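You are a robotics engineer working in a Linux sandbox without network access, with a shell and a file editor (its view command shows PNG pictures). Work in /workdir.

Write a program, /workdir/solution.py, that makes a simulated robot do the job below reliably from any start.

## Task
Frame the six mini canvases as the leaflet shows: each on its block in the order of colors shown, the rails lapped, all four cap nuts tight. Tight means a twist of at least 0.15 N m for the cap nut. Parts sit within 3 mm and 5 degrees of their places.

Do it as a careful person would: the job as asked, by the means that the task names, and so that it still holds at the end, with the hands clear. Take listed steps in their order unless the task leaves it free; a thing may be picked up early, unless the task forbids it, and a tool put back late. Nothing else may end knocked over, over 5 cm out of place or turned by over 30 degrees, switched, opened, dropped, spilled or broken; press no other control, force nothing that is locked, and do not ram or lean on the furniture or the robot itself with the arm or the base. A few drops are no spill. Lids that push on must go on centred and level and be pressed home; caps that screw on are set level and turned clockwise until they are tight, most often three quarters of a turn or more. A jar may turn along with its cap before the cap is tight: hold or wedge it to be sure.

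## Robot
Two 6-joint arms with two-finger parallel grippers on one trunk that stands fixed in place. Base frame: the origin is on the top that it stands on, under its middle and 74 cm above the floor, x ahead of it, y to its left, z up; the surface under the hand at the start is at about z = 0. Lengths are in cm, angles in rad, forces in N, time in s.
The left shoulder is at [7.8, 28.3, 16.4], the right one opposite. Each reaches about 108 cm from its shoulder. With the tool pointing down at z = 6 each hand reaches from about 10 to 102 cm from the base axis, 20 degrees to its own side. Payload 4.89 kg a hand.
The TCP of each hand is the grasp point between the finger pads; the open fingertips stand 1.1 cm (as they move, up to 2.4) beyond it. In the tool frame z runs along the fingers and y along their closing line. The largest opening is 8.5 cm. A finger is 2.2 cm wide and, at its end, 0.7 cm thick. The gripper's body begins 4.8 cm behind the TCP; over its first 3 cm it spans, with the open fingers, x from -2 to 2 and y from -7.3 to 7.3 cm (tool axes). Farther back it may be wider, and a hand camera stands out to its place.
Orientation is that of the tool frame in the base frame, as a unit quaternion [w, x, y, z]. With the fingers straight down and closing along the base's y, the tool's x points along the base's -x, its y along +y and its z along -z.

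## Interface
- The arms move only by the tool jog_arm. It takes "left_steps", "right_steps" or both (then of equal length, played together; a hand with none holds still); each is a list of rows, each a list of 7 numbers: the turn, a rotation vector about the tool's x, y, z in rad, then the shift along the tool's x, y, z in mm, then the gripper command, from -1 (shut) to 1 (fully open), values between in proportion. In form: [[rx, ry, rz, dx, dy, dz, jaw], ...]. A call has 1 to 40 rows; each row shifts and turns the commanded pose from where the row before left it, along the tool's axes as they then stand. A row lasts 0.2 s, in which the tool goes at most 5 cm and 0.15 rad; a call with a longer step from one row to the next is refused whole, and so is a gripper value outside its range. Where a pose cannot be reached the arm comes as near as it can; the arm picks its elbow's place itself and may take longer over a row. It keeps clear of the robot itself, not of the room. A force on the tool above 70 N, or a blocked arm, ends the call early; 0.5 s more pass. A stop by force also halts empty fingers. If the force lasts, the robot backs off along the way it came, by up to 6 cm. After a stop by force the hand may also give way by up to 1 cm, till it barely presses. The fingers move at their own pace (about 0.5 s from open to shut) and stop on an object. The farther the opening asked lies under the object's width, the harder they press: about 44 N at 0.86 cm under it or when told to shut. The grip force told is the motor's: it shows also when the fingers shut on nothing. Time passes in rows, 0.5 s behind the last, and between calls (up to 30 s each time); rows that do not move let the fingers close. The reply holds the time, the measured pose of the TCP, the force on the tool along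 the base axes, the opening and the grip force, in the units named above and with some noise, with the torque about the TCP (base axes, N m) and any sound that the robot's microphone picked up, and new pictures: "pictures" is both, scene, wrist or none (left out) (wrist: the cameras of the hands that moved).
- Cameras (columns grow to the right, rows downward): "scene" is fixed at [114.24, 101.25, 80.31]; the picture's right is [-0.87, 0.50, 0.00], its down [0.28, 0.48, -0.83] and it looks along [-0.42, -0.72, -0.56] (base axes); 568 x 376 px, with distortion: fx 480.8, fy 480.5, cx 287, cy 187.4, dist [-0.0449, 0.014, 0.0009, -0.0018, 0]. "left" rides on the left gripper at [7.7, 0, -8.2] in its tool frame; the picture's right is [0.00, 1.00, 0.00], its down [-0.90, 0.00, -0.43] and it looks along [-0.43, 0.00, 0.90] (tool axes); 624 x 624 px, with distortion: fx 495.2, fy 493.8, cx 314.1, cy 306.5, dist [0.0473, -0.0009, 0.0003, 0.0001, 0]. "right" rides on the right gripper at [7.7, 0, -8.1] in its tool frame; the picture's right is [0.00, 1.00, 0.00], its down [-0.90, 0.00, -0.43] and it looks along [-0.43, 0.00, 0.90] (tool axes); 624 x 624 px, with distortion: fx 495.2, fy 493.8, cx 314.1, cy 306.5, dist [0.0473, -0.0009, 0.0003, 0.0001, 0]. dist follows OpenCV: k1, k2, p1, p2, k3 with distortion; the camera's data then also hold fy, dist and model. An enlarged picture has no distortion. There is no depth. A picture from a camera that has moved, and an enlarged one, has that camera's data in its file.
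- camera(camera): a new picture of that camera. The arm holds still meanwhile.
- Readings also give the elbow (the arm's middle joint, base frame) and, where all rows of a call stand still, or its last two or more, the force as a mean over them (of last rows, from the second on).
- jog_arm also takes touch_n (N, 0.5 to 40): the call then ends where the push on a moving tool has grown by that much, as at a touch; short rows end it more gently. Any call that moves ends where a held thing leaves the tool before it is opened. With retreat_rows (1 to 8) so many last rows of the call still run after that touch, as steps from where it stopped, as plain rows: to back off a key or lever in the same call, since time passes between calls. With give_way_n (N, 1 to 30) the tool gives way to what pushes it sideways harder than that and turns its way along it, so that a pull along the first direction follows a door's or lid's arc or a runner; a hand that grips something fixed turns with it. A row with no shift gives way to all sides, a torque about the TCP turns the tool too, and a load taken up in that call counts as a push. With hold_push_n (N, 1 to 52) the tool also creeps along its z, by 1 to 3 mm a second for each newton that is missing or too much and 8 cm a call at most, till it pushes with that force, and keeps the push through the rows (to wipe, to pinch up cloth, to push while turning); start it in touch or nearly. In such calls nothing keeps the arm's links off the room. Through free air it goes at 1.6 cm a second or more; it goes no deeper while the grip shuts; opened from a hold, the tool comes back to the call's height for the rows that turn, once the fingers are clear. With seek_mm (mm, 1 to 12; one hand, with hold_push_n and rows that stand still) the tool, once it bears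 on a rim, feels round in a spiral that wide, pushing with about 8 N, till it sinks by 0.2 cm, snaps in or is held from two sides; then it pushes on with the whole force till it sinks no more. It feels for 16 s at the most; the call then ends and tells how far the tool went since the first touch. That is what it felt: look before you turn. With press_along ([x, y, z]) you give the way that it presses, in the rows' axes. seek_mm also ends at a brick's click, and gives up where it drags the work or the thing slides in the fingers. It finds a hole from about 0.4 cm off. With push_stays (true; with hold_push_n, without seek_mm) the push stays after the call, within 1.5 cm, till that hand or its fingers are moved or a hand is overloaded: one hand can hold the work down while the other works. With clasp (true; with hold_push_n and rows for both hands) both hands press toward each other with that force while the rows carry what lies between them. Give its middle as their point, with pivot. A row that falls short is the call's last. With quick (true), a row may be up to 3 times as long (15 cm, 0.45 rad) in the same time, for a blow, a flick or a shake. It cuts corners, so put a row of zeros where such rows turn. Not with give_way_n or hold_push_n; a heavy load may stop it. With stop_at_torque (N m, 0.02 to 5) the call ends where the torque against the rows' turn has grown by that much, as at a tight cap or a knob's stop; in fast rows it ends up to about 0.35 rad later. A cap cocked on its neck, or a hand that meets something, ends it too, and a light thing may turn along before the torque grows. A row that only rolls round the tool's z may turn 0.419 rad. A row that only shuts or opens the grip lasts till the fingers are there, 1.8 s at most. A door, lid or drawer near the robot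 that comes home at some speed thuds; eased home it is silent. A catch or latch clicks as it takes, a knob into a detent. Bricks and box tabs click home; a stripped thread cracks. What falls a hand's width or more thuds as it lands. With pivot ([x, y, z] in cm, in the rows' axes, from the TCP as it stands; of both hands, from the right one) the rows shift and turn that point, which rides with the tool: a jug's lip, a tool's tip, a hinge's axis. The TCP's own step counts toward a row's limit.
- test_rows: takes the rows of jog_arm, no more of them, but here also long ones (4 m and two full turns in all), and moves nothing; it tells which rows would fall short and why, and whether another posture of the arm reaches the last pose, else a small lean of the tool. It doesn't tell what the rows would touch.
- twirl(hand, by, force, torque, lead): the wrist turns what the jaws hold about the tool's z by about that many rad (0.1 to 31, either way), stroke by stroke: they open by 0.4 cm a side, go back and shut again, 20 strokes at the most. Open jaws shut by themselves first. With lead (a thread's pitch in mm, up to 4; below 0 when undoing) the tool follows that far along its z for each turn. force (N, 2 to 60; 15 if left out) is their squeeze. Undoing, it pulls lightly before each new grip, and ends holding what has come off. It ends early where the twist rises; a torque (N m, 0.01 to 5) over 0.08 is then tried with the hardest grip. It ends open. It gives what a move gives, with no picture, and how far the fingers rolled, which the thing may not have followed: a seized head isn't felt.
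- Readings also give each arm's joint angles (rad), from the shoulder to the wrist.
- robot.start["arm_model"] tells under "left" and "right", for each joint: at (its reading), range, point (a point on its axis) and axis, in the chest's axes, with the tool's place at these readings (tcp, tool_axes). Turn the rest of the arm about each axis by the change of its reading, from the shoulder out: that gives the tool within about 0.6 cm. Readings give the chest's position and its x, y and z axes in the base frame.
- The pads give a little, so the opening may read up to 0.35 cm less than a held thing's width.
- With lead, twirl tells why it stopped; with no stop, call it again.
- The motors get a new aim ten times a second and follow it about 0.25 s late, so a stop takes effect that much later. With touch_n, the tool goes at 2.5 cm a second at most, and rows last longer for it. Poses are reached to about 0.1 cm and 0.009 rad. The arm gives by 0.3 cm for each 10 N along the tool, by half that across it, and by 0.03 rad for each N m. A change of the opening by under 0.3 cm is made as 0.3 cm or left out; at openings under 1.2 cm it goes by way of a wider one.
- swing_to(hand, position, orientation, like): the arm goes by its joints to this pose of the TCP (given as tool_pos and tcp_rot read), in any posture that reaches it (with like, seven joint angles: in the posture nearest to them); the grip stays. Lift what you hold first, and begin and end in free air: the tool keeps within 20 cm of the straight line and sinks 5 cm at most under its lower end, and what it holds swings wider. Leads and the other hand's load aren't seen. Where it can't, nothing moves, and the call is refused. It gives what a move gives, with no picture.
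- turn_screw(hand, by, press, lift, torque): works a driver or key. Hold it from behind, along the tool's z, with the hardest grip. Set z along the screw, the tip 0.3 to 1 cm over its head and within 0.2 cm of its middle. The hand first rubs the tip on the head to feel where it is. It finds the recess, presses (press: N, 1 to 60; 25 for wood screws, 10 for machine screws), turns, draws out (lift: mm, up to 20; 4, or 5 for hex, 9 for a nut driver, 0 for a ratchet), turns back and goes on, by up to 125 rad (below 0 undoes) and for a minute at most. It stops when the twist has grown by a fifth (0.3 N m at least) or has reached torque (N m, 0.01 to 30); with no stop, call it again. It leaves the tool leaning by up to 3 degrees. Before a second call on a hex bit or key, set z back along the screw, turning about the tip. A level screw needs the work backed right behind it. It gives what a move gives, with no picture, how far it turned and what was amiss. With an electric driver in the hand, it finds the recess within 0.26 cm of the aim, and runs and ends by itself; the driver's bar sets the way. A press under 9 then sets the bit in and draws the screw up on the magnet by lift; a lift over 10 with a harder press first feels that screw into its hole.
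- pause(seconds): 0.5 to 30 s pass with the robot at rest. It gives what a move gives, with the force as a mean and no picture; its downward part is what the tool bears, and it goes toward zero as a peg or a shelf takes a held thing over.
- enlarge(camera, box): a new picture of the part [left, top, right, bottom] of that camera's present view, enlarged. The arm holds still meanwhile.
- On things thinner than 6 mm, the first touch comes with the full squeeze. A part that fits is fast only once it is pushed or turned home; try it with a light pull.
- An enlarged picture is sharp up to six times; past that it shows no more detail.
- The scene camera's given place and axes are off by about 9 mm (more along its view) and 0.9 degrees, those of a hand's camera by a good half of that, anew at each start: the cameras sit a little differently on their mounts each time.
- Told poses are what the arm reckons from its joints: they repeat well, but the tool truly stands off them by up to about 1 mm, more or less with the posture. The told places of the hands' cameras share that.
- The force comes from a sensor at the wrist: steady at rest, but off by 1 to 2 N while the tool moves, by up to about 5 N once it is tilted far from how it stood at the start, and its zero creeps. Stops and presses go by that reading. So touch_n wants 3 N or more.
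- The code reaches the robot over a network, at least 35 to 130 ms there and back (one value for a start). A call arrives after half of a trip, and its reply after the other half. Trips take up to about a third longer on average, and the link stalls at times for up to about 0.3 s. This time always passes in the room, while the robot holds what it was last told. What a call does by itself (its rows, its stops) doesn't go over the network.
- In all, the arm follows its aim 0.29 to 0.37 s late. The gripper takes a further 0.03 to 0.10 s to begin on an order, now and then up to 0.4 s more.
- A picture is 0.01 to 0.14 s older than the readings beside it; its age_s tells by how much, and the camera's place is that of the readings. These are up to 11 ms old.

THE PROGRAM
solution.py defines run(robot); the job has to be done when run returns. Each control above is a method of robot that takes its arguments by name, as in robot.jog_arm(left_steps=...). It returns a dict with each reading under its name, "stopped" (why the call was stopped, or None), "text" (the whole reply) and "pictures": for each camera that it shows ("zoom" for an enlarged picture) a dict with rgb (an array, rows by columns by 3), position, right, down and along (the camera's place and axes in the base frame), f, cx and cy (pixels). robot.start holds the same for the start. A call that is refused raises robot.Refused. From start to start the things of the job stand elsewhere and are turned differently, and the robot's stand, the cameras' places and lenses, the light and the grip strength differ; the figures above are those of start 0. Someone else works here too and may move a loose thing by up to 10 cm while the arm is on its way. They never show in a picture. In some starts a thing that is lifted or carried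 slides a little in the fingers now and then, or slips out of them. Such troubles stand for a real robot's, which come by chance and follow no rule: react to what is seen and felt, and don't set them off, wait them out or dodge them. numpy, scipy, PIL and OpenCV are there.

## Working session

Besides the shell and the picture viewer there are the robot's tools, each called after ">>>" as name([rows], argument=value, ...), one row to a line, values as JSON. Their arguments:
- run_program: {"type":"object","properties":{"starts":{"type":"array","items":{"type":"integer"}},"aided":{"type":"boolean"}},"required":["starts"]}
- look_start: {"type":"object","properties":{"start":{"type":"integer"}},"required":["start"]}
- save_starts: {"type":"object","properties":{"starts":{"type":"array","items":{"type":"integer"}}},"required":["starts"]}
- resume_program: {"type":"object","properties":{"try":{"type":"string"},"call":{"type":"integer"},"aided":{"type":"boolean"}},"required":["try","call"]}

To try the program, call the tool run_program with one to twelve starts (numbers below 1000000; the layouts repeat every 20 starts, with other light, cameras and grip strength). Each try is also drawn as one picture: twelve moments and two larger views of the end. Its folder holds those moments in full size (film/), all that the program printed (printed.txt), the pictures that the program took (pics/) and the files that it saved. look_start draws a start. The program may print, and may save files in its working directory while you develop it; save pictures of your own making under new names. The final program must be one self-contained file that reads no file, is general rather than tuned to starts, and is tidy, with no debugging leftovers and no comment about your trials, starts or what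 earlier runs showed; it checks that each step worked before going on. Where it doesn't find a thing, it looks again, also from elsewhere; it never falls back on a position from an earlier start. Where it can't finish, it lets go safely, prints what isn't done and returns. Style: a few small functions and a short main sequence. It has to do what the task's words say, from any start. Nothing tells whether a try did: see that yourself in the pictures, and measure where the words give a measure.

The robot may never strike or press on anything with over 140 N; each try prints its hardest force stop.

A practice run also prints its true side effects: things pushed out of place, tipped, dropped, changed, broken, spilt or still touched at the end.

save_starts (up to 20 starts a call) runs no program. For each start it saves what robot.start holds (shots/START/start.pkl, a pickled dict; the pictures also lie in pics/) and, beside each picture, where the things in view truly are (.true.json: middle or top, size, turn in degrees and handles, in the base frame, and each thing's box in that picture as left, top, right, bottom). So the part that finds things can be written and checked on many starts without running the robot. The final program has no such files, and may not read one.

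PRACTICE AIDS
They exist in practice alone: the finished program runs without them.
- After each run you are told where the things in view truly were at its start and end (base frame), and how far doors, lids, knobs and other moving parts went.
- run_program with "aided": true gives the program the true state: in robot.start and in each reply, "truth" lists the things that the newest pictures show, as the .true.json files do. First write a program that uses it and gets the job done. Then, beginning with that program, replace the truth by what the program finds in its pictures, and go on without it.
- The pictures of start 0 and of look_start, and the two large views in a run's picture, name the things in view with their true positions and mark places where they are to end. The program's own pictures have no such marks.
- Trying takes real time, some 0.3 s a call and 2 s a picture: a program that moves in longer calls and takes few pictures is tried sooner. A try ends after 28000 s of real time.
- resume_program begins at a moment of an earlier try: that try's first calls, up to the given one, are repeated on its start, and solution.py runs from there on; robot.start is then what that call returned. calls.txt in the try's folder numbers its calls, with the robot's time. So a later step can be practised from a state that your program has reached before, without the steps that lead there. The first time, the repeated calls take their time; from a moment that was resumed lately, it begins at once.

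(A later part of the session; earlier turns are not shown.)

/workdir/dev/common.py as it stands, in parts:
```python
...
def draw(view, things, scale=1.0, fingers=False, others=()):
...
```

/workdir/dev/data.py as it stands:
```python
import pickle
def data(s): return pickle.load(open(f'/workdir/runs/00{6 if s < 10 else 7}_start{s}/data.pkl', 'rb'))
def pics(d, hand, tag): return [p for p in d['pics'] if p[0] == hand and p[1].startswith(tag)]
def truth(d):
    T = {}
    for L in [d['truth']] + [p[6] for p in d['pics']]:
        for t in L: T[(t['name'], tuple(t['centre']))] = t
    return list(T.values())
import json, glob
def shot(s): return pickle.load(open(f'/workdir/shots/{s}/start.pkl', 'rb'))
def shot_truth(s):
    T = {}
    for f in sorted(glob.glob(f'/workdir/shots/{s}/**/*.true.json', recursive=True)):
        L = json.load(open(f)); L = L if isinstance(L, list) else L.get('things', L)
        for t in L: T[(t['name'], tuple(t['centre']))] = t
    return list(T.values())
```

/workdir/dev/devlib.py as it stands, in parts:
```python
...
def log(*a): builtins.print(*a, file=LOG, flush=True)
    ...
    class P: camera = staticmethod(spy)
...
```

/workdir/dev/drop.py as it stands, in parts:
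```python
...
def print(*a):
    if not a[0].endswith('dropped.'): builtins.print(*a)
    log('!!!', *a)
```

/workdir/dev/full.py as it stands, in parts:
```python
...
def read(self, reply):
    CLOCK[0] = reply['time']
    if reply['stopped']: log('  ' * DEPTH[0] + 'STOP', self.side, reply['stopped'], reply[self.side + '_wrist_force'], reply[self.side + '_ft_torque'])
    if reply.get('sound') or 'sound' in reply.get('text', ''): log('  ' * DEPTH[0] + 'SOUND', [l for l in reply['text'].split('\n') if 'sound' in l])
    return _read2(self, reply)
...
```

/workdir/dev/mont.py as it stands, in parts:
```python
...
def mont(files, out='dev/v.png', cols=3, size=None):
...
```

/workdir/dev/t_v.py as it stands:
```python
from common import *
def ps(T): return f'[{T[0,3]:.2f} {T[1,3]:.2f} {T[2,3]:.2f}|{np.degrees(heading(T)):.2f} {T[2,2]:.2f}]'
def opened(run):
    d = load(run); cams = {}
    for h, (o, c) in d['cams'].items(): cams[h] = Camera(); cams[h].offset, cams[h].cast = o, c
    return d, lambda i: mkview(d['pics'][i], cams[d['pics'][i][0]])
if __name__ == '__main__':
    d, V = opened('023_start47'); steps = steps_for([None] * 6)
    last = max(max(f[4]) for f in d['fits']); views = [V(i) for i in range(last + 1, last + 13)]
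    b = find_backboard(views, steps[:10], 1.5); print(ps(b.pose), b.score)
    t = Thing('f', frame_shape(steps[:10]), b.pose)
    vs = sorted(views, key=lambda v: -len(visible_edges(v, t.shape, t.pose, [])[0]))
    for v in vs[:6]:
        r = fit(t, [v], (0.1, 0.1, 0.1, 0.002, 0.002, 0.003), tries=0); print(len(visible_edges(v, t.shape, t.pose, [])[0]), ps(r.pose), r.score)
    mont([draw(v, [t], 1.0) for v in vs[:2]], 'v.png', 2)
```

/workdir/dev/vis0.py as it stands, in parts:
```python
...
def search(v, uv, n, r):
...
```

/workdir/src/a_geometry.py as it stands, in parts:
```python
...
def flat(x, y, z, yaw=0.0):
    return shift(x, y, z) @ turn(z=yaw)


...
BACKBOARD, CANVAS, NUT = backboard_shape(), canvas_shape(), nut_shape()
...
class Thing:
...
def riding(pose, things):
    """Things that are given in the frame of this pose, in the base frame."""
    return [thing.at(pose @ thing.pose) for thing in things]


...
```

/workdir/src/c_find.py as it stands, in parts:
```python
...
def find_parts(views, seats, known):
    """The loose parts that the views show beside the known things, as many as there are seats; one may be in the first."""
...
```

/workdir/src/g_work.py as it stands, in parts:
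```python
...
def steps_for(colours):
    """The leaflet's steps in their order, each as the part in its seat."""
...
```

```bash
cd /workdir && sed -n 20,30p runs/028_start60/log.txt | cut -c1-260; echo; sed -n '378,412p;550,617p' runs/028_start23/log.txt | cut -c1-250 | grep -v "open \|settle"
```

```text
    find_backboard () = <backboard [56.82 1.06 -0.00 | 6.10 z 0.000 0.000 1.00] 0.83>
    find_parts () = (<long rail [59.06 -36.50 1.87 | 3.69 z 0.000 -0.000 1.00] 0.81> <short rail [58.95 -19.07 1.86 | 3.65 z 0.000 0.000 1.00] 0.85> <long rail [58.31 -24.93 1.88 | 3.71 z 0.000 0.000 1.00] 0.84> <short rail [59.70 -30.65 1.89 | 3.65 z -0.000 0
  best_move () = (<grip left c0.5 o6.1 <canvas [46.73 23.53 1.48 | -0.31 z 0.000 -0.000 1.00] 0.90> hold [-0.00 0.00 1.81 | 180.00 z 0.000 0.000 -1.00]> [63.33 5.98 2.57 | -83.90 z 0.000 0.000 1.00])
  open 6.10 -> 6.12 F 0.1
  locate (<canvas [46.73 23.53 1.48 | -0.31 z 0.000 -0.000 1.00] 0.90> (v40 v41)) = <canvas [46.74 23.50 1.43 | -0.53 z 0.000 0.000 1.00] 0.88>
  settle 4s [0.017 0.028 0.033] [0.002 0.004 0.003]
  feel False [46.77 23.50 3.22 | 179.31 z -0.002 0.006 -1.00] off [ 0.027 -0.002 -0.017] F [-0.3, -0.6, 0.2] w 6.12
  206s > lift ()
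    open 4.10 -> 4.99 F 33.2
  209s > lower ()
DROP at [7.08 4.27 6.59 | -89.95 z 0.001 -0.002 1.00]

1312s > install (<short rail 2 [-12.60 0.00 2.40 | 90.00 z 0.000 0.000 1.00] 0.00>)
  best_move () = None
  1312s > rearrange ()
    best_move () = (<grip right c1.7 o3.1 <short rail [37.03 4.65 5.88 | 90.16 z -1.000 -0.003 0.00] 0.70> hold [-4.20 -2.83 0.00 | 180.00 z 0.000 1.000 -0.00]> [53.32 -26.51 2.42 | -3.25 z 0.033 0.587 0.81])
    locate (<short rail [37.03 4.65 5.88 | 90.16 z -1.000 -0.003 0.00] 0.70> (v229 v230)) = <short rail [37.13 3.41 4.04 | 90.15 z -1.000 -0.003 0.03] 0.64>
!!! At the short rail 2: the short rail is not where it was.
  1319s > empty_hands ()
  1319s > survey ()
    find_backboard () = <backboard [47.54 3.49 -0.00 | 90.00 z -0.000 0.000 1.00] 0.81>
    find_parts () = (<cap nut [66.47 36.46 1.60 | 0.00 z 0.000 0.000 1.00] 0.95> <cap nut [63.67 26.26 1.59 | 0.00 z 0.000 0.000 1.00] 0.95> <cap nut [64.58 22.35 1.56 | 0.00 z 0.000 0.000 1.00] 0.95> <cap nut [70.09 21.98 0.93 | -2.04 z 0.999 -0.036
    find_backboard () = <backboard [47.54 3.47 0.00 | 89.97 z -0.000 -0.000 1.00] 0.80>
    find_parts () = (<short rail [50.25 -3.95 4.31 | 2.84 z -0.000 0.000 1.00] 0.87> <cap nut [66.45 36.43 1.57 | 0.00 z 0.000 0.000 1.00] 0.93> <cap nut [63.63 26.23 1.59 | 0.00 z 0.000 0.000 1.00] 0.93> <cap nut [64.53 22.31 1.63 | 0.00 z 0.000 0.0
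  best_move () = (<grip right c0.7 o3.3 <short rail [50.25 -3.95 4.31 | 2.84 z -0.000 0.000 1.00] 0.87> hold [-4.20 0.00 2.42 | 180.00 z 0.000 0.000 -1.00]> [47.53 -9.13 2.40 | -0.03 z -0.000 -0.000 1.00])
  locate (<short rail [50.25 -3.95 4.31 | 2.84 z -0.000 0.000 1.00] 0.87> (v255 v256)) = <short rail [50.12 -4.00 4.44 | 2.99 z 0.000 0.000 1.00] 0.93>
  feel False [46.01 -4.22 6.84 | -177.14 z 0.004 -0.002 -1.00] off [ 0.083 -0.006 -0.028] F [0.2, -0.5, 0.9] w 3.35
  1447s > lift ()
  1450s > lower ()
DROP at [-12.57 0.04 6.32 | -90.31 z -0.004 -0.002 1.00]
!!! At the short rail 2: dropped.
  1451s > empty_hands ()
  1455s > survey ()
    find_backboard () = <backboard [47.54 3.51 -0.00 | 89.94 z -0.000 0.000 1.00] 0.81>
    find_parts () = (<cap nut [66.44 36.46 1.62 | 0.00 z 0.000 0.000 1.00] 0.95> <cap nut [63.67 26.25 1.54 | 0.00 z 0.000 0.000 1.00] 0.96> <cap nut [64.57 22.35 1.54 | 0.00 z 0.000 0.000 1.00] 0.95> <cap nut [70.07 21.98 0.91 | -1.91 z 0.999 -0.033
  best_move () = None
  1480s > rearrange ()
    best_move () = (<grip right c2.1 o3.1 <short rail [37.04 5.44 5.69 | 90.14 z -1.000 -0.002 0.00] 0.70> hold [4.20 -2.83 0.00 | 0.00 z -0.000 1.000 -0.00]> [53.32 -26.51 2.42 | 176.75 z -0.033 -0.587 0.81])
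    locate (<short rail [37.04 5.44 5.69 | 90.14 z -1.000 -0.002 0.00] 0.70> (v269 v270)) = <short rail [37.18 5.88 4.30 | 90.24 z -1.000 -0.004 0.00] 0.61>
!!! At the short rail 2: the short rail is not where it was.
  1520s > empty_hands ()
2239s > install (<cap nut 3 [12.60 -10.20 4.10 | 0.00 z 0.000 0.000 1.00] 0.00>)
  best_move () = None
  2239s > rearrange ()
    best_move () = None
    best_move () = None
!!! At the cap nut 3: the fingers find no hold on the cap nut.
  2239s > empty_hands ()
  2239s > survey ()
    find_backboard () = <backboard [47.36 3.52 -0.00 | 89.37 z 0.000 -0.000 1.00] 0.79>
    find_parts () = (<cap nut [60.40 2.39 0.97 | 154.94 z -0.906 0.424 0.00] 0.87> <cap nut [47.32 -3.97 3.02 | 0.48 z -0.985 -0.008 -0.17] 0.78>)
  best_move () = None
  2273s > rearrange ()
    best_move () = None
    best_move () = None
!!! At the cap nut 3: the fingers find no hold on the cap nut.
  2273s > empty_hands ()
  2273s > survey ()
    find_backboard () = <backboard [47.36 3.53 0.00 | 89.35 z 0.000 0.000 1.00] 0.81>
    find_parts () = (<cap nut [60.42 2.35 0.84 | -5.61 z -0.422 0.041 -0.91] 0.80> <cap nut [52.04 -5.63 4.03 | 88.54 z 0.025 0.986 0.16] 0.71>)
  best_move () = None
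  2331s > rearrange ()
    best_move () = (<grip left c2.5 o2.6 <cap nut [60.42 2.35 0.84 | -5.61 z -0.422 0.041 -0.91] 0.80> hold [-0.78 0.00 -1.87 | 180.00 z 0.383 -0.000 0.92]> [44.55 31.03 2.08 | 29.87 z -0.804 -0.462 -0.37])
    locate (<cap nut [60.42 2.35 0.84 | -5.61 z -0.422 0.041 -0.91] 0.80> (v366 v367)) = <cap nut [60.36 2.39 0.97 | -17.10 z -0.406 0.125 -0.91] 0.82>
  best_move () = None
  2366s > rearrange ()
    best_move () = (<grip left c3.7 o2.6 <cap nut [60.36 2.39 0.97 | -17.10 z -0.406 0.125 -0.91] 0.82> hold [-0.78 0.00 -1.87 | 180.00 z 0.383 -0.000 0.92]> [44.55 31.03 2.08 | -0.13 z -0.927 0.002 -0.37])
    locate (<cap nut [60.36 2.39 0.97 | -17.10 z -0.406 0.125 -0.91] 0.82> (v368 v369)) = <cap nut [60.33 2.40 1.06 | -23.38 z -0.389 0.168 -0.91] 0.80>
    STOP left stopped in row 2 (left hand): the force on the tool changed by as much as was asked; the commanded pose now lies on the row's line, as far along as the tool got [-0.5, 1.4, 1.5] [-0.08, -0.01, 0.01]
    feel True [60.55 2.34 5.73 | 156.56 z -0.046 0.014 -1.00] off [ 0.137 -0.019  2.644] F [-0.5, 1.4, 1.5] w 2.56
!!! At the cap nut 3: the fingers met something beside the cap nut.
  2378s > empty_hands ()
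  2378s > survey ()
    find_backboard () = <backboard [47.35 3.52 0.00 | 89.40 z -0.000 -0.000 1.00] 0.79>
    find_parts () = (<cap nut [60.43 2.37 0.89 | -23.54 z -0.917 0.399 -0.00] 0.86> <cap nut [55.34 -0.14 3.98 | -0.19 z -0.884 0.003 -0.47] 0.68>)
  best_move () = None
  2411s > rearrange ()
    best_move () = None
    best_move () = None
!!! At the cap nut 3: the fingers find no hold on the cap nut.
  2411s > empty_hands ()
  2411s > survey ()
    find_backboard () = <backboard [47.36 3.51 -0.00 | 89.36 z -0.000 -0.000 1.00] 0.78>
    find_parts () = (<cap nut [60.36 2.39 0.99 | -23.25 z -0.919 0.395 -0.00] 0.87> <cap nut [49.92 6.63 2.36 | -92.11 z -0.037 -0.999 0.02] 0.82>)
  best_move () = None
  2470s > rearrange ()
    best_move () = (<grip right c5.0 o2.6 <cap nut [60.36 2.39 0.99 | -23.25 z -0.919 0.395 -0.00] 0.87> hold [-2.03 0.00 0.00 | -0.00 z 1.000 -0.000 -0.00]> [46.45 23.40 1.98 | 120.65 z -0.361 0.608 0.71])
    locate (<cap nut [60.36 2.39 0.99 | -23.25 z -0.919 0.395 -0.00] 0.87> (v394 v395)) = <cap nut [60.30 2.32 1.01 | -21.52 z -0.930 0.367 -0.00] 0.78>
    STOP right stopped in row 2 (right hand): the force on the tool changed by as much as was asked; the commanded pose now lies on the row's line, as far along as the tool got [0.4, 1.2, 2.1] [-0.08, -0.13, -0.02]
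    feel True [60.36 2.35 5.69 | 158.44 z 0.000 0.000 -1.00] off [0.061 0.029 2.655] F [0.4, 1.2, 2.1] w 2.64
!!! At the cap nut 3: the fingers met something beside the cap nut.
  2519s > empty_hands ()
  2519s > survey ()
    find_backboard () = <backboard [47.35 3.55 0.00 | 89.37 z -0.000 0.000 1.00] 0.78>
    find_parts () = (<cap nut [60.40 2.39 0.97 | 157.24 z -0.922 0.387 0.00] 0.75>)
    find_backboard () = <backboard [47.34 3.51 0.00 | 89.43 z 0.000 -0.000 1.00] 0.76>
    find_parts () = (<cap nut [60.42 2.37 0.88 | 156.39 z -0.916 0.400 0.00] 0.87> <cap nut [53.91 1.90 3.75 | 0.00 z 0.000 0.000 1.00] 0.73>)
  best_move () = (<grip left c2.7 o2.6 <cap nut [53.91 1.90 3.75 | 0.00 z 0.000 0.000 1.00] 0.73> hold [-0.00 0.00 2.03 | 150.00 z 0.000 -0.000 -1.00]> [57.66 16.00 4.10 | 14.43 z 0.000 -0.000 1.00])
  locate (<cap nut [53.91 1.90 3.75 | 0.00 z 0.000 0.000 1.00] 0.73> (v420 v421)) = <cap nut [54.38 1.98 2.81 | 0.00 z 0.000 0.000 1.00] 0.71>
!!! At the cap nut 3: the cap nut is not where it was.
!!! Could not assemble: the cap nut 3 could not be put in.
```

```bash
cd /workdir && cat runs/028_start77/printed.txt;  grep -n "find_backboard" runs/028_start{23,26,77}/log.txt | awk '{print $NF}' | tr '\n' ' '; echo; tail -75 runs/028_start77/log.txt | cut -c1-250 | grep -v "open \|settle" | head -50
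```

```text
At the canvas on block 1: the arm stopped in row 4 (left hand): the held thing left the tool; the commanded pose is now the measured one.
At the canvas on block 5: the fingers met something beside the canvas.
At the canvas on block 5: the fingers met something beside the canvas.
At the canvas on block 5: the fingers met something beside the canvas.
At the canvas on block 5: the fingers met something beside the canvas.
At the canvas on block 5: the fingers met something beside the canvas.
Could not assemble: the canvas on block 5 could not be put in.
Not done: canvas on block 5, canvas on block 6, long rail 1, long rail 2, short rail 1, short rail 2, cap nut 1, cap nut 2, cap nut 3, cap nut 4.
0.44> 0.83> 0.87> 0.84> 0.85> 0.87> 0.85> 0.84> 0.85> 0.83> 0.81> 0.81> 0.81> 0.80> 0.81> 0.80> 0.80> 0.83> 0.78> 0.79> 0.81> 0.79> 0.78> 0.78> 0.76> 0.52> 0.87> 0.86> 0.86> 0.86> 0.86> 0.86> 0.81> 0.85> 0.79> 0.84> 0.80> 0.81> 0.82> 0.82> 0.82> 0.82> 0.67> 0.88> 0.86> 0.87> 0.88> 0.84> 0.86> 0.83> 0.86> 0.86> 0.86> 0.84> 
DROP at [3.57 -2.98 6.59 | 87.93 z -0.002 -0.002 1.00]
!!! At the canvas on block 5: dropped.
  767s > empty_hands ()
  771s > survey ()
    find_backboard () = <backboard [50.39 -0.78 0.00 | 87.58 z 0.000 0.000 1.00] 0.83>
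    find_parts () = (<short rail [54.53 -34.08 1.88 | 0.62 z 0.000 -0.000 1.00] 0.83> <short rail [47.44 -20.28 1.71 | 172.59 z -0.007 0.013 1.00] 0.81> <long rail [49.50 -38.69 1.90 | 172.85 z -0.000 -0.000 1.00] 0.80> <long rail [51.01 -27.19 1.75 
  best_move () = (<grip left c7.3 o7.5 <canvas [50.32 16.21 0.60 | 4.23 z -0.000 0.000 1.00] 0.84> hold [-0.00 -1.97 1.62 | 90.00 z 0.000 0.383 -0.92]> [54.59 -0.96 2.57 | -2.42 z 0.000 0.000 1.00])
  locate (<canvas [50.32 16.21 0.60 | 4.23 z -0.000 0.000 1.00] 0.84> (v146 v147)) = <canvas [50.26 16.11 0.64 | 4.27 z -0.000 0.000 1.00] 0.92>
  STOP left stopped in row 7 (left hand): the force on the tool changed by as much as was asked; the commanded pose now lies on the row's line, as far along as the tool got [-0.3, 0.1, 1.2] [-0.07, -0.01, -0.01]
  feel True [50.44 13.77 3.14 | 94.16 z -0.032 0.378 -0.93] off [ 0.033 -0.377  0.88 ] F [-0.3, 0.1, 1.2] w 7.53
!!! At the canvas on block 5: the fingers met something beside the canvas.
  844s > empty_hands ()
  844s > survey ()
    find_backboard () = <backboard [50.39 -0.76 -0.00 | 87.65 z 0.000 0.000 1.00] 0.86>
    find_parts () = (<long rail [49.53 -38.70 1.98 | 172.86 z 0.000 -0.000 1.00] 0.79> <short rail [54.57 -34.07 1.85 | -179.39 z -0.000 -0.000 1.00] 0.85> <long rail [50.99 -27.17 1.83 | 172.92 z -0.000 -0.000 1.00] 0.81> <short rail [47.44 -20.27 1
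  best_move () = (<grip right c7.3 o7.5 <canvas [50.32 16.21 0.54 | 4.14 z -0.000 -0.000 1.00] 0.81> hold [-0.00 -1.97 1.62 | -90.00 z 0.000 0.383 -0.92]> [54.59 -0.93 2.57 | -2.35 z 0.000 0.000 1.00])
  locate (<canvas [50.32 16.21 0.54 | 4.14 z -0.000 -0.000 1.00] 0.81> (v160 v161)) = <canvas [50.26 16.22 0.54 | 4.09 z -0.000 -0.000 1.00] 0.95>
  STOP right stopped in row 6 (right hand): the force on the tool changed by as much as was asked; the commanded pose now lies on the row's line, as far along as the tool got [0.0, 2.4, -0.7] [0.08, -0.02, -0.14]
  feel True [50.37 13.91 3.12 | -86.10 z -0.024 0.382 -0.92] off [-0.035 -0.347  0.955] F [0.0, 2.4, -0.7] w 7.48
!!! At the canvas on block 5: the fingers met something beside the canvas.
  919s > empty_hands ()
  919s > survey ()
    find_backboard () = <backboard [50.40 -0.82 -0.00 | 87.67 z 0.000 0.000 1.00] 0.86>
    find_parts () = (<short rail [54.52 -34.08 1.92 | 0.65 z -0.000 -0.000 1.00] 0.83> <long rail [49.52 -38.69 1.93 | 172.85 z -0.000 0.000 1.00] 0.85> <short rail [47.43 -20.30 1.80 | 172.61 z 0.000 0.000 1.00] 0.88> <long rail [50.97 -27.19 1.87 |
  best_move () = (<grip left c6.8 o7.5 <canvas [50.30 16.26 0.68 | 4.28 z 0.000 0.000 1.00] 0.82> hold [-0.00 -1.97 1.62 | -90.00 z 0.000 0.383 -0.92]> [54.59 -0.99 2.57 | -2.33 z 0.000 0.000 1.00])
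  locate (<canvas [50.30 16.26 0.68 | 4.28 z 0.000 0.000 1.00] 0.82> (v174 v175)) = <canvas [50.31 16.18 0.56 | 4.32 z 0.000 0.000 1.00] 0.94>
  STOP left stopped in row 6 (left hand): the force on the tool changed by as much as was asked; the commanded pose now lies on the row's line, as far along as the tool got [-0.3, -0.1, 0.9] [-0.1, -0.07, -0.01]
  feel True [50.52 13.87 3.14 | -85.46 z -0.038 0.382 -0.92] off [ 0.063 -0.348  0.955] F [-0.3, -0.1, 0.9] w 7.53
!!! At the canvas on block 5: the fingers met something beside the canvas.
  992s > empty_hands ()
  992s > survey ()
    find_backboard () = <backboard [50.39 -0.80 0.00 | 87.66 z 0.000 -0.000 1.00] 0.86>
    find_parts () = (<short rail [54.53 -34.07 1.91 | 0.67 z -0.000 -0.000 1.00] 0.84> <long rail [49.49 -38.67 1.94 | 172.91 z -0.000 0.000 1.00] 0.80> <long rail [50.97 -27.17 1.82 | 172.94 z -0.000 -0.000 1.00] 0.82> <canvas [50.30 16.23 0.63 | 4.
  best_move () = (<grip right c7.4 o7.5 <canvas [50.30 16.23 0.63 | 4.16 z 0.000 0.000 1.00] 0.83> hold [-0.00 -1.97 1.62 | 90.00 z 0.000 0.383 -0.92]> [54.59 -0.97 2.57 | -2.34 z 0.000 -0.000 1.00])
  locate (<canvas [50.30 16.23 0.63 | 4.16 z 0.000 0.000 1.00] 0.83> (v188 v189)) = <canvas [50.29 16.21 0.58 | 4.23 z 0.000 0.000 1.00] 0.91>
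  STOP right stopped in row 6 (right hand): the force on the tool changed by as much as was asked; the commanded pose now lies on the row's line, as far along as the tool got [1.3, 0.2, 0.1] [0.06, 0.18, 0.02]
  feel True [50.46 13.85 3.15 | 94.10 z -0.030 0.379 -0.92] off [ 0.027 -0.389  0.948] F [1.3, 0.2, 0.1] w 7.53
!!! At the canvas on block 5: the fingers met something beside the canvas.
  1076s > empty_hands ()
  1076s > survey ()
    find_backboard () = <backboard [50.39 -0.83 0.00 | 87.67 z 0.000 0.000 1.00] 0.84>
    find_parts () = (<long rail [49.52 -38.71 1.98 | 172.87 z -0.000 -0.000 1.00] 0.80> <long rail [50.98 -27.20 1.87 | 172.91 z 0.000 0.000 1.00] 0.82> <short rail [54.58 -34.09 1.88 | -179.39 z -0.000 -0.000 1.00] 0.85> <short rail [47.41 -20.33 1.
  best_move () = (<grip left c8.6 o7.5 <canvas [50.32 16.21 0.52 | 4.07 z 0.000 -0.000 1.00] 0.81> hold [-0.00 -1.97 1.62 | 90.00 z 0.000 0.383 -0.92]> [54.59 -1.00 2.57 | -2.33 z 0.000 0.000 1.00])
  locate (<canvas [50.32 16.21 0.52 | 4.07 z 0.000 -0.000 1.00] 0.81> (v202 v203)) = <canvas [50.27 16.14 0.63 | 4.31 z 0.000 -0.000 1.00] 0.90>
  STOP left stopped in row 7 (left hand): the force on the tool changed by as much as was asked; the commanded pose now lies on the row's line, as far along as the tool got [-0.8, -0.1, 0.4] [-0.06, -0.09, -0.02]
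  feel True [50.47 13.80 3.16 | 94.20 z -0.029 0.380 -0.92] off [ 0.054 -0.371  0.905] F [-0.8, -0.1, 0.4] w 7.53
!!! At the canvas on block 5: the fingers met something beside the canvas.
!!! Could not assemble: the canvas on block 5 could not be put in.
1148s > empty_hands ()
1148s > put_leaflet_back ()
```

```bash
cd /workdir && for d in runs/02[0-7]_*; do if [ -s $d/printed.txt ]; then echo "== $d"; cut -c1-110 $d/printed.txt | head -4; fi; done; ls -d runs/02[0-7]_* | wc -l
```

```text
== runs/020_start34
At the cap nut 2: the cap nut 2 does not sit right.
At the cap nut 2: the cap nut does not go in.
At the cap nut 2: the cap nut does not go in.
At the cap nut 2: the cap nut does not go in.
== runs/021_start23
At the cap nut 4: the left hand did not get there: None.
At the cap nut 4: the left hand did not get there: None.
At the cap nut 4: the left hand did not get there: None.
At the cap nut 4: the left hand did not get there: None.
== runs/021_start24
At the long rail 1: the right hand did not get there: stopped in row 5 (right hand): the held thing left the t
== runs/023_start41
At the canvas on block 5: the fingers missed the canvas.
== runs/023_start42
At the long rail 2: the left hand fell short.
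At the long rail 2: the left hand fell short.
At the long rail 2: the left hand fell short.
At the long rail 2: the left hand fell short.
== runs/023_start45
At the long rail 1: the right hand stopped in row 4 (right hand): the held thing left the tool; the commanded 
At the cap nut 4: the left hand stopped in row 4 (left hand): the held thing left the tool; the commanded pose
At the cap nut 4: the left hand fell short.
At the cap nut 4: the left hand fell short.
== runs/023_start46
At the canvas on block 1: the fingers met something beside the canvas.
== runs/023_start47
At the cap nut 1: the right hand stopped in row 4 (right hand): the arm was blocked (forearm on something outs
At the cap nut 1: the right hand stopped in row 5 (right hand): the arm was blocked (forearm on something outs
At the cap nut 1: the right hand stopped in row 4 (right hand): the arm was blocked (forearm on something outs
At the cap nut 1: the right hand stopped in row 5 (right hand): the arm was blocked (forearm on something outs
== runs/023_start48
At the canvas on block 2: the canvas has slipped in the fingers.
At the long rail 2: the left hand fell short.
At the long rail 2: the left hand fell short.
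At the long rail 2: the left hand fell short.
== runs/023_start49
At the cap nut 4: the right hand fell short.
At the cap nut 4: the right hand fell short.
At the cap nut 4: the right hand fell short.
At the cap nut 4: the right hand fell short.
== runs/024_start65
At the cap nut 1: the cap nut has not come tight (None).
At the cap nut 3: the arm stopped in row 9 (left hand): the held thing left the tool; the commanded pose is no
== runs/024_start69
At the canvas on block 5: the fingers met something beside the canvas.
== runs/025_start52
At the cap nut 3: the cap nut has slipped in the fingers.
== runs/025_start55
At the canvas on block 5: the fingers missed the canvas.
At the short rail 2: the short rail is not where it was.
At the cap nut 4: the cap nut 4 does not sit right.
== runs/025_start57
At the long rail 2: the arm stopped in row 4 (right hand): the held thing left the tool; the commanded pose is
At the cap nut 2: the arm stopped in row 5 (left hand): the held thing left the tool; the commanded pose is no
Could not tidy up: the leaflet does not come along.
== runs/025_start59
At the canvas on block 6: the arm stopped in row 7 (left hand): the held thing left the tool; the commanded po
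At the cap nut 1: the fingers missed the cap nut.
At the cap nut 4: the cap nut is not where it was.
== runs/027_start54
At the canvas on block 3: the arm stopped in row 4 (left hand): the held thing left the tool; the commanded po
At the canvas on block 3: the fingers met something beside the canvas.
At the canvas on block 3: the arm stopped in row 9 (left hand): the held thing left the tool; the commanded po
== runs/027_start56
At the short rail 2: the arm stopped in row 4 (right hand): the held thing left the tool; the commanded pose i
At the cap nut 3: the arm stopped in row 15 (left hand): the held thing left the tool; the commanded pose is n
== runs/027_start60
Could not assemble: the leaflet does not come along.
Could not g: the leaflet does not come along.
Not done: the whole frame.
== runs/027_start71
At the canvas on block 1: the fingers met something beside the canvas.
At the canvas on block 2: the arm stopped in row 2 (left hand): the held thing left the tool; the commanded po
== runs/027_start77
Could not assemble: the leaflet does not come along.
Not done: the whole frame.
== runs/027_start79
At the cap nut 3: the arm stopped in row 4 (left hand): the held thing left the tool; the commanded pose is no
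== runs/027_start88
At the canvas on block 3: the fingers missed the canvas.
36
```

```bash
cd /workdir/dev && cat mont.py && python3 - <<'E'
from t_v import *
d,V=opened('028_start77')
ims=[draw(V(i),[],0.8) for i in (146,147,160)]
d,V=opened('028_start23')
ims+=[draw(V(i),[],0.8) for i in (366,394,420)]
mont(ims,'v.png',3)
E
grep "find_parts" ../runs/028_start77/log.txt | tail -1 | sed 's/> </>\n</g' | grep canvas; grep "find_parts" ../runs/028_start26/log.txt | tail -4
```

```text
import sys, cv2, numpy as np, glob
def mont(files, out='dev/v.png', cols=3, size=None):
    ims = [cv2.imread(f) if isinstance(f, str) else f for f in files]
    if size: ims = [cv2.resize(i, (size, int(size * i.shape[0] / i.shape[1])), interpolation=cv2.INTER_AREA if size < i.shape[1] else cv2.INTER_CUBIC) for i in ims]
    H = max(i.shape[0] for i in ims); W = max(i.shape[1] for i in ims)
    rows = (len(ims) + cols - 1) // cols
    M = np.zeros((H * rows, W * cols, 3), np.uint8)
    for k, i in enumerate(ims):
        y, x = k // cols * H, k % cols * W
        M[y:y + i.shape[0], x:x + i.shape[1]] = i
        if isinstance(files[k], str): cv2.putText(M, files[k].split('/')[-1], (x + 3, y + 14), 0, 0.45, (0, 255, 255), 1)
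    cv2.imwrite(out, M)
if __name__ == '__main__':
    mont(sys.argv[3:], cols=int(sys.argv[1]), size=int(sys.argv[2]) or None)
<canvas [50.32 16.21 0.52 | 4.07 z 0.000 -0.000 1.00] 0.81>
<canvas [57.22 19.93 1.38 | 29.26 z 0.000 -0.000 1.00] 0.86>
    find_parts () = (<cap nut [51.19 11.76 3.84 | 0.00 z 0.000 0.000 1.00] 0.89> <cap nut [47.75 7.92 2.39 | -159.42 z -0.936 -0.351 0.00] 0.86>)
    find_parts () = (<cap nut [47.75 7.93 2.41 | 23.42 z -0.918 -0.397 -0.00] 0.84>)
    find_parts () = (<cap nut [47.96 7.99 2.90 | -81.95 z 0.125 -0.880 0.46] 0.81>)
    find_parts () = (<cap nut [47.76 7.92 2.38 | -156.59 z -0.918 -0.397 0.00] 0.83>)
```

View /workdir/dev/v.png

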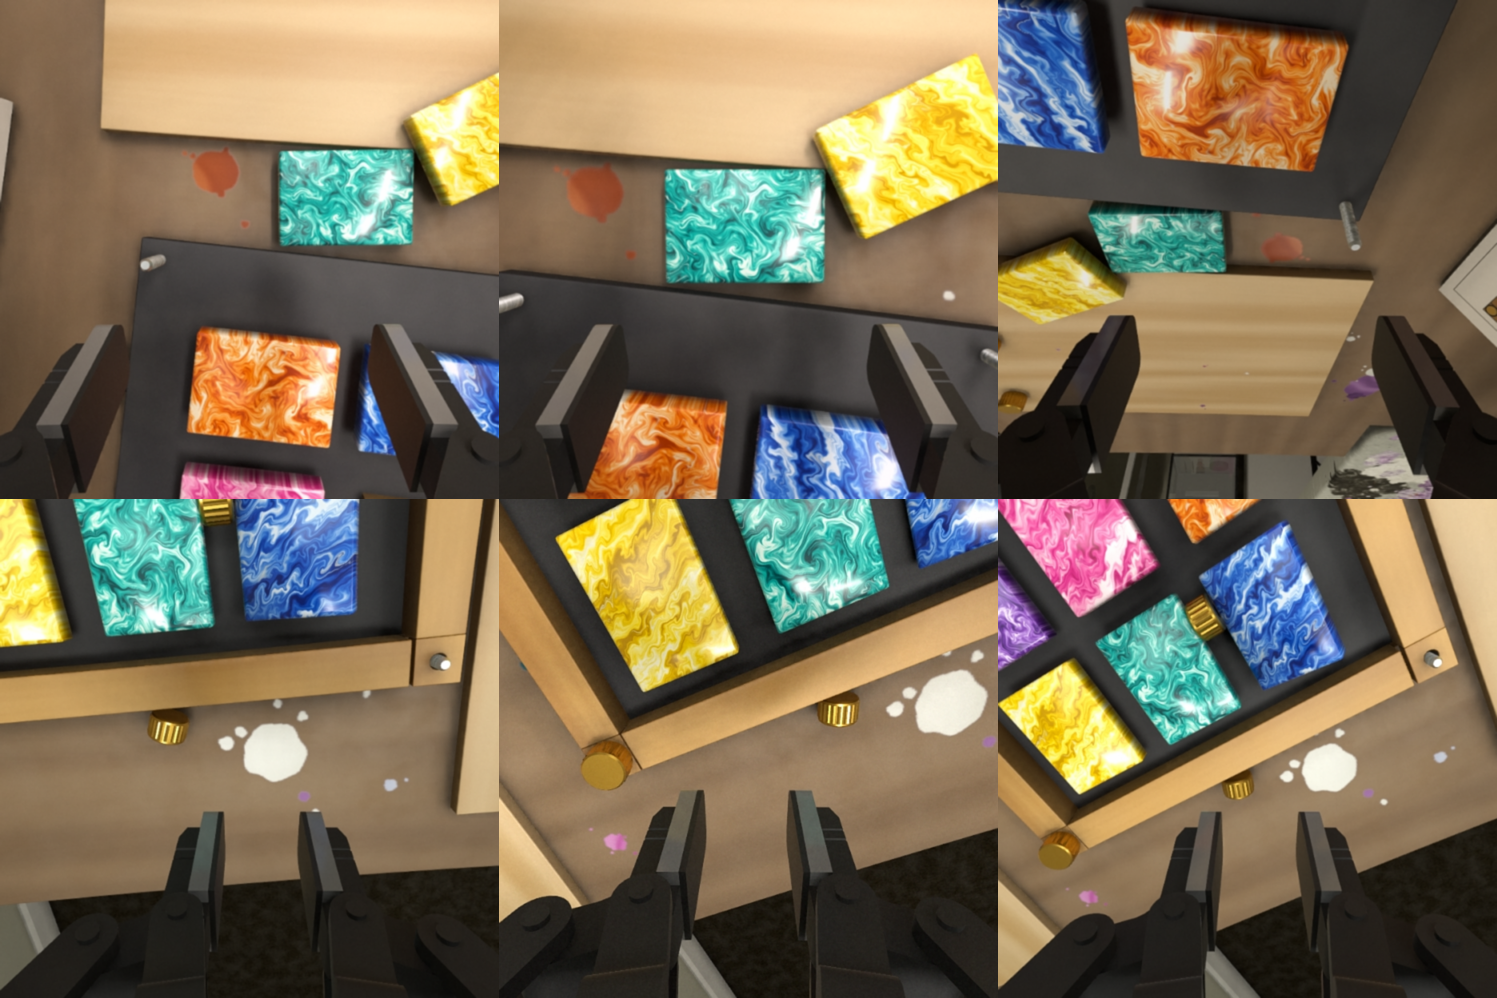

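```bash
cd /workdir && python3 - <<'E'
import glob,re
for f in sorted(glob.glob('runs/02[1-7]_*/log.txt')):
    L=open(f).read().split('\n')
    for i,l in enumerate(L):
        if l.startswith('!!!') and ('left the tool' in l or 'slipped' in l):
            prev=[x for x in L[max(0,i-12):i] if '> ' in x and 's >' in x][-1].strip()
            bm=[x for x in L[:i] if 'best_move' in x][-1]
            nb=[x for x in L[i:] if 'best_move () = (' in x]
            bb=[x for x in L[i:] if 'find_backboard' in x]
            g=lambda s: re.search(r'<(\w+ ?\w*) \[([^\]]*)\]',s[s.index('<grip')+5:]).group(2)[:48]
            fp=[x for x in L[i:] if 'find_parts' in x]
            print(f.split('/')[1], l[7:24], re.findall(r'row \d+',l), prev, '|from', g(bm)[:18], '|next', nb and g(nb[0]), '|board', bb and bb[0].split('[')[1][:12])
E
```

```text
021_start24 the long rail 1:  ['row 5'] 307s > lower () |from 50.07 -25.60 1.89  |next 51.26 -24.63 3.16 | 30.06 z -0.019 -0.154 0.99 |board 50.36 0.04 -
023_start45 the long rail 1:  ['row 4'] 325s > lift () |from 54.28 -39.06 1.90  |next 53.97 -38.97 1.91 | 175.97 z 0.000 0.000 1.00 |board 54.02 -4.03 
023_start45 the cap nut 4: th ['row 4'] 1152s > lift () |from 74.86 27.12 1.01 | |next 73.95 27.48 0.94 | -0.07 z 0.603 -0.001 0.80 |board 53.96 -3.98 
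023_start48 the canvas on blo [] 153s > lower () |from 55.47 39.46 1.52 | |next 52.35 39.23 1.51 | 1.68 z 0.000 -0.000 1.00 |board 55.66 -0.27 
024_start65 the cap nut 3: th ['row 9'] 1108s > set_down () |from 74.46 18.14 0.97 | |next 51.84 29.90 1.94 | -21.35 z -0.931 0.364 -0.00 |board 53.58 -3.86 
025_start52 the cap nut 3: th [] 839s > lower () |from 67.41 23.05 1.56 | |next 65.94 7.16 0.83 | 0.00 z 0.000 0.000 1.00 |board 50.91 1.10 0
025_start57 the long rail 2:  ['row 4'] 370s > lift () |from 49.42 -38.64 1.90  |next 49.03 -38.61 1.81 | 174.71 z 0.000 0.000 1.00 |board 50.28 -0.74 
025_start57 the cap nut 2: th ['row 5'] 821s > lower () |from 66.01 38.68 1.54 | |next 66.64 18.06 1.10 | -92.04 z -0.020 -0.566 0.82 |board 50.26 -0.74 
025_start59 the canvas on blo ['row 7'] 266s > lower () |from 55.51 22.42 1.49 | |next 58.57 -2.13 1.94 | 9.57 z 0.357 0.015 0.93 |board 46.76 2.58 -
027_start54 the canvas on blo ['row 4'] 207s > lower () |from 44.52 30.93 1.49 | |next 44.62 27.57 1.49 | 171.77 z -0.000 -0.000 1.00 |board 54.74 -0.14 
027_start54 the canvas on blo ['row 9'] 356s > lower () |from 41.67 33.18 1.47 | |next 47.34 17.58 1.39 | 130.65 z 0.000 0.000 1.00 |board 54.73 -0.14 
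027_start56 the short rail 2: ['row 4'] 481s > lower () |from 54.09 -22.63 1.88  |next 50.32 -12.83 2.92 | 172.80 z 0.049 -0.261 0.96 |board 48.89 -0.45 
027_start56 the cap nut 3: th ['row 15'] 990s > set_down () |from 60.34 17.07 0.96 | |next 42.36 34.39 1.52 | 0.00 z 0.000 0.000 1.00 |board 48.75 -0.48 
027_start71 the canvas on blo ['row 2'] 298s > lower () |from 57.76 39.11 1.54 | |next 52.12 -0.09 2.83 | 166.77 z -0.096 -0.317 0.94 |board 56.49 0.24 -
027_start79 the cap nut 3: th ['row 4'] 921s > lift () |from 66.96 20.70 1.57 | |next 66.88 20.80 1.61 | 0.00 z 0.000 0.000 1.00 |board 46.59 2.66 0
```

```bash
cd /workdir/dev && cat > t_n.py <<'E'
from t_v import *
import common, re
def surveys(run):
    """(views, board, n seated) for each table survey in a run"""
    d, V = opened(run); P = d['pics']; out = []
    i = 0
    while i < len(P) - 11:
        if all(p[0] == 'right' and p[2][2] > 22 and abs(p[3][0, 0] + 1) < .01 for p in P[i:i + 6]) and all(p[0] == 'left' and p[2][2] > 22 and abs(p[3][0, 0] + 1) < .01 for p in P[i + 6:i + 12]):
            out.append(i); i += 12
        else: i += 1
    L = open(glob.glob(f'/workdir/runs/{run}*/log.txt')[0]).read().split('\n'); n = -1; B = []
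    for l in L:
        n += '> install' in l
        if 'find_backboard' in l:
            x, y, _, a = map(float, re.search(r'\[(\S+) (\S+) (\S+) \| (\S+)', l).groups()); B.append((flat(x, y, 0, np.radians(a)), max(n, 0)))
    if len(B) != len(out): print('mismatch', run, len(B), len(out)); return []
    return [(lambda i=i: [V(k) for k in range(i, i + 12)], Thing('backboard', BACKBOARD, b), n) for i, (b, n) in zip(out, B)]
if __name__ == '__main__':
    steps = steps_for([None] * 6); _id = common.identify
    def ident(shape, place, views, others):
        r = _id(shape, place, views, others)
        if r.score > 0.6: print('     ', ps(place), '->', ps(r.pose), f'{r.score:.2f}', r.colour)
        return r
    common.identify = ident
    for run, ks in (('028_start23', (-7, -6, -5, -4)), ('028_start26', (-3, -2))):
        S = surveys(run)
        for k in ks:
            get, board, n = S[k]; t = time.time()
            r = find_parts(get(), riding(board.pose, steps[n:]), [board, *riding(board.pose, steps[:n])])
            print(run, k, n, [ps(p.pose) for p in r], f'{time.time() - t:.0f}s')
E
python3 t_n.py
```

```text
Still running in the background as job /tmp/bash_jobs.1000/3973d3d606ce (pid 8238).
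```

```bash
cat /tmp/bash_jobs.1000/3973d3d606ce/stdout | head -60; top -bn1 | head -12
```

```text
      [37.27 -9.13 4.10|89.92 1.00] -> [36.93 -9.19 3.65|0.03 -0.00] 0.65 [0.469 0.217 4.716]
      [69.25 22.00 1.60|0.00 1.00] -> [70.03 21.95 1.00|178.25 -0.00] 0.91 [0.947 0.237 4.613]
      [50.25 7.00 1.60|0.00 1.00] -> [50.26 5.95 3.06|-84.72 0.25] 0.74 [-0.245 -0.585  5.119]
      [60.00 2.50 1.60|0.00 1.00] -> [60.40 2.37 0.93|156.66 0.00] 0.87 [1.025 0.351 3.924]
      [49.25 -1.75 1.60|0.00 1.00] -> [48.97 -2.12 3.02|-179.52 -0.00] 0.63 [0.98  0.089 5.175]
      [52.75 -5.50 1.60|0.00 1.00] -> [51.85 -5.13 2.72|-2.69 -0.00] 0.60 [0.936 0.146 5.128]
      [49.00 -5.00 1.60|0.00 1.00] -> [49.18 -5.00 3.12|-159.74 0.00] 0.67 [1.113 0.073 4.995]
      [54.75 -2.00 1.60|0.00 1.00] -> [54.48 -2.22 3.49|-0.95 0.13] 0.74 [0.584 0.102 4.357]
      [55.75 -5.00 1.60|0.00 1.00] -> [54.41 -5.06 3.27|-0.72 0.00] 0.70 [0.682 0.101 4.579]
      [69.25 20.50 1.60|0.00 1.00] -> [70.07 21.94 0.93|103.00 0.66] 0.88 [0.984 0.253 4.475]
      [60.00 4.00 1.60|0.00 1.00] -> [60.40 2.37 0.93|156.74 0.00] 0.73 [0.828 0.317 4.061]
      [69.25 23.50 1.60|0.00 1.00] -> [69.97 21.95 1.09|-177.54 -0.00] 0.88 [0.691 0.224 4.587]
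      [59.75 1.00 1.60|0.00 1.00] -> [60.32 2.33 1.07|148.27 0.00] 0.67 [0.941 0.33  3.978]
      [60.25 -10.00 1.60|0.00 1.00] -> [57.74 -9.15 3.96|0.00 1.00] 0.83 [0.514 0.186 5.034]
      [58.75 -11.25 1.60|0.00 1.00] -> [57.67 -9.18 4.03|0.00 1.00] 0.85 [0.572 0.184 5.043]
      [67.75 22.00 1.60|0.00 1.00] -> [70.06 21.94 0.95|107.59 0.49] 0.87 [0.961 0.258 4.405]
      [68.25 23.00 3.60|0.00 1.00] -> [70.07 21.96 0.97|-109.65 0.32] 0.87 [0.972 0.258 4.265]
      [68.25 20.75 3.60|0.00 1.00] -> [70.06 21.95 0.96|-113.12 -0.58] 0.88 [0.694 0.252 4.37 ]
      [59.25 4.00 3.60|0.00 1.00] -> [60.40 2.36 0.93|-22.90 -0.00] 0.75 [0.813 0.313 4.055]
      [49.00 -1.25 3.60|0.00 1.00] -> [49.17 -1.88 3.06|88.92 -0.00] 0.66 [0.803 0.062 5.227]
      [59.25 2.50 3.60|0.00 1.00] -> [60.40 2.37 0.93|156.73 0.00] 0.73 [0.815 0.32  4.061]
      [52.25 -6.00 3.60|0.00 1.00] -> [52.40 -5.02 3.14|137.17 0.90] 0.71 [0.919 0.062 5.195]
      [48.50 -5.75 3.60|0.00 1.00] -> [49.23 -5.21 2.73|78.56 0.20] 0.69 [0.686 0.019 5.308]
      [50.00 7.00 3.60|0.00 1.00] -> [50.24 6.99 2.69|-90.85 0.48] 0.81 [ 0.74  -0.272  4.049]
028_start23 -7 11 ['[70.03 21.95 1.00|178.25 -0.00]', '[60.40 2.37 0.93|156.66 0.00]', '[50.24 6.99 2.69|-90.85 0.48]'] 161s
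      [57.70 16.01 4.10|89.37 1.00] -> [57.13 16.51 4.50|0.77 -0.12] 0.60 [0.519 0.217 4.958]
      [60.25 2.50 1.60|0.00 1.00] -> [60.40 2.39 0.97|155.03 0.00] 0.87 [0.874 0.321 3.918]
      [58.75 -10.50 1.60|0.00 1.00] -> [57.44 -9.18 4.08|164.30 0.10] 0.73 [0.981 0.268 4.386]
      [50.00 6.75 1.60|0.00 1.00] -> [49.96 6.60 2.28|114.77 -0.92] 0.80 [0.79  0.143 4.526]
      [54.25 -2.00 1.60|0.00 1.00] -> [54.02 -2.27 2.93|180.00 -1.00] 0.63 [0. 0. 0.]
      [54.75 -4.00 1.60|0.00 1.00] -> [54.34 -4.74 3.48|176.61 0.00] 0.70 [0.364 0.021 5.395]
      [49.00 -5.25 1.60|0.00 1.00] -> [47.33 -4.25 3.06|-0.32 -0.19] 0.79 [-0.248  0.226  4.902]
028_start23 -6 12 ['[60.40 2.39 0.97|155.03 0.00]', '[47.33 -4.25 3.06|-0.32 -0.19]'] 52s
      [57.70 16.01 4.10|89.35 1.00] -> [57.72 16.10 3.41|2.97 0.79] 0.69 [0.445 0.198 5.04 ]
      [60.00 2.50 1.60|0.00 1.00] -> [60.39 2.38 0.98|-22.75 -0.00] 0.82 [0.969 0.323 4.071]
      [58.75 -10.25 1.60|0.00 1.00] -> [57.32 -9.29 4.16|133.38 -0.28] 0.74 [0.649 0.214 4.684]
      [52.75 -5.75 1.60|0.00 1.00] -> [51.67 -4.71 3.56|3.85 -0.18] 0.65 [1.281 0.134 5.024]
      [49.00 -1.75 1.60|0.00 1.00] -> [48.47 -3.13 3.35|1.29 -0.37] 0.72 [0.37  0.104 4.008]
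      [50.00 6.50 1.60|0.00 1.00] -> [49.78 6.32 2.78|133.25 0.87] 0.83 [0.665 0.12  4.838]
      [48.75 -5.25 1.60|0.00 1.00] -> [49.90 -5.13 3.32|-85.78 0.35] 0.68 [0.469 0.027 5.205]
      [55.00 -3.50 1.60|0.00 1.00] -> [54.32 -3.12 3.44|-1.34 0.21] 0.78 [0.591 0.098 4.427]
      [59.75 1.00 1.60|0.00 1.00] -> [60.40 2.39 1.00|-24.95 -0.00] 0.67 [0.981 0.324 4.061]
      [60.00 4.00 1.60|0.00 1.00] -> [59.92 2.96 2.24|72.77 0.00] 0.63 [0.33  0.174 4.745]
      [37.50 -10.50 1.60|0.00 1.00] -> [36.58 -9.65 2.89|-3.05 0.01] 0.64 [0.484 0.197 4.103]
      [59.75 -8.75 1.60|0.00 1.00] -> [57.43 -9.21 3.85|-158.91 -0.75] 0.61 [0.514 0.183 4.796]
      [59.00 3.75 3.60|0.00 1.00] -> [60.28 2.31 1.01|105.37 -0.92] 0.73 [0.645 0.238 4.296]
      [48.75 -1.25 3.60|0.00 1.00] -> [48.52 -2.23 3.30|-3.39 -0.41] 0.70 [0.357 0.101 4.098]
      [49.25 6.75 3.60|0.00 1.00] -> [49.86 6.62 2.39|-85.35 0.00] 0.80 [0.468 0.015 4.712]
028_start23 -5 12 ['[60.39 2.38 0.98|-22.75 -0.00]', '[49.86 6.62 2.39|-85.35 0.00]'] 117s
      [57.68 16.01 4.10|89.40 1.00] -> [57.00 16.33 4.57|1.59 -0.20] 0.67 [0.502 0.211 5.056]
      [60.00 2.75 1.60|0.00 1.00] -> [60.43 2.37 0.89|156.15 0.00] 0.86 [1.031 0.355 3.856]
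      [50.00 6.50 1.60|0.00 1.00] -> [49.73 6.23 2.91|117.58 -0.79] 0.79 [0.74  0.126 4.836]
      [49.00 -1.75 1.60|0.00 1.00] -> [48.80 -2.03 3.35|175.11 -0.00] 0.61 [0.964 0.113 5.167]
      [48.75 -5.00 1.60|0.00 1.00] -> [48.80 -5.05 3.52|3.33 0.00] 0.65 [0.728 0.046 5.243]
      [53.25 -1.50 1.60|0.00 1.00] -> [53.88 -2.99 3.72|-69.02 -0.14] 0.61 [0.665 0.004 5.336]
      [54.75 -2.00 1.60|0.00 1.00] -> [54.17 -3.05 3.28|0.86 0.40] 0.69 [0.779 0.054 5.054]
      [51.00 -5.50 1.60|0.00 1.00] -> [50.47 -5.03 3.15|-1.50 -0.11] 0.69 [0.665 0.058 5.248]
      [60.00 1.25 1.60|0.00 1.00] -> [60.43 2.38 0.88|156.84 0.00] 0.77 [0.969 0.331 4.003]
      [37.00 -11.00 1.60|0.00 1.00] -> [37.00 -9.05 4.10|0.00 1.00] 0.81 [0.979 0.212 4.854]
      [56.25 -2.00 1.60|0.00 1.00] -> [55.78 -2.52 3.25|-0.30 0.50] 0.74 [0.586 0.235 4.695]
top - 03:34:02 up  9:58,  0 users,  load average: 1.18, 1.08, 0.87
Tasks: 82 total, 2 running, 80 sleep, 0 d-sleep, 0 stopped, 0 zombie
%Cpu(s): 60.0 us,  0.0 sy,  0.0 ni, 40.0 id,  0.0 wa,  0.0 hi,  0.0 si,  0.0 st 
MiB Mem :   3984.7 total,   2735.4 free,    880.6 used,    609.4 buff/cache     
MiB Swap:      0.0 total,      0.0 free,      0.0 used.   3104.1 avail Mem 

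  PID USER      PR  NI    VIRT    RES    SHR S  %CPU  %MEM     TIME+ COMMAND
 8241 agent     20   0 1051680 584776  56264 R 114.2  14.3  12:17.31 python3.13
  429 root      20   0   22324  16660   5548 S   5.0   0.4   1:58.03 python3.13
    1 root      10 -10   65972  13860  10076 S   0.0   0.3   1:56.12 process_a+
    2 root      20   0       0      0      0 S   0.0   0.0   0:00.00 kthreadd
    3 root      20   0       0      0      0 S   0.0   0.0   0:00.00 pool_work+
```

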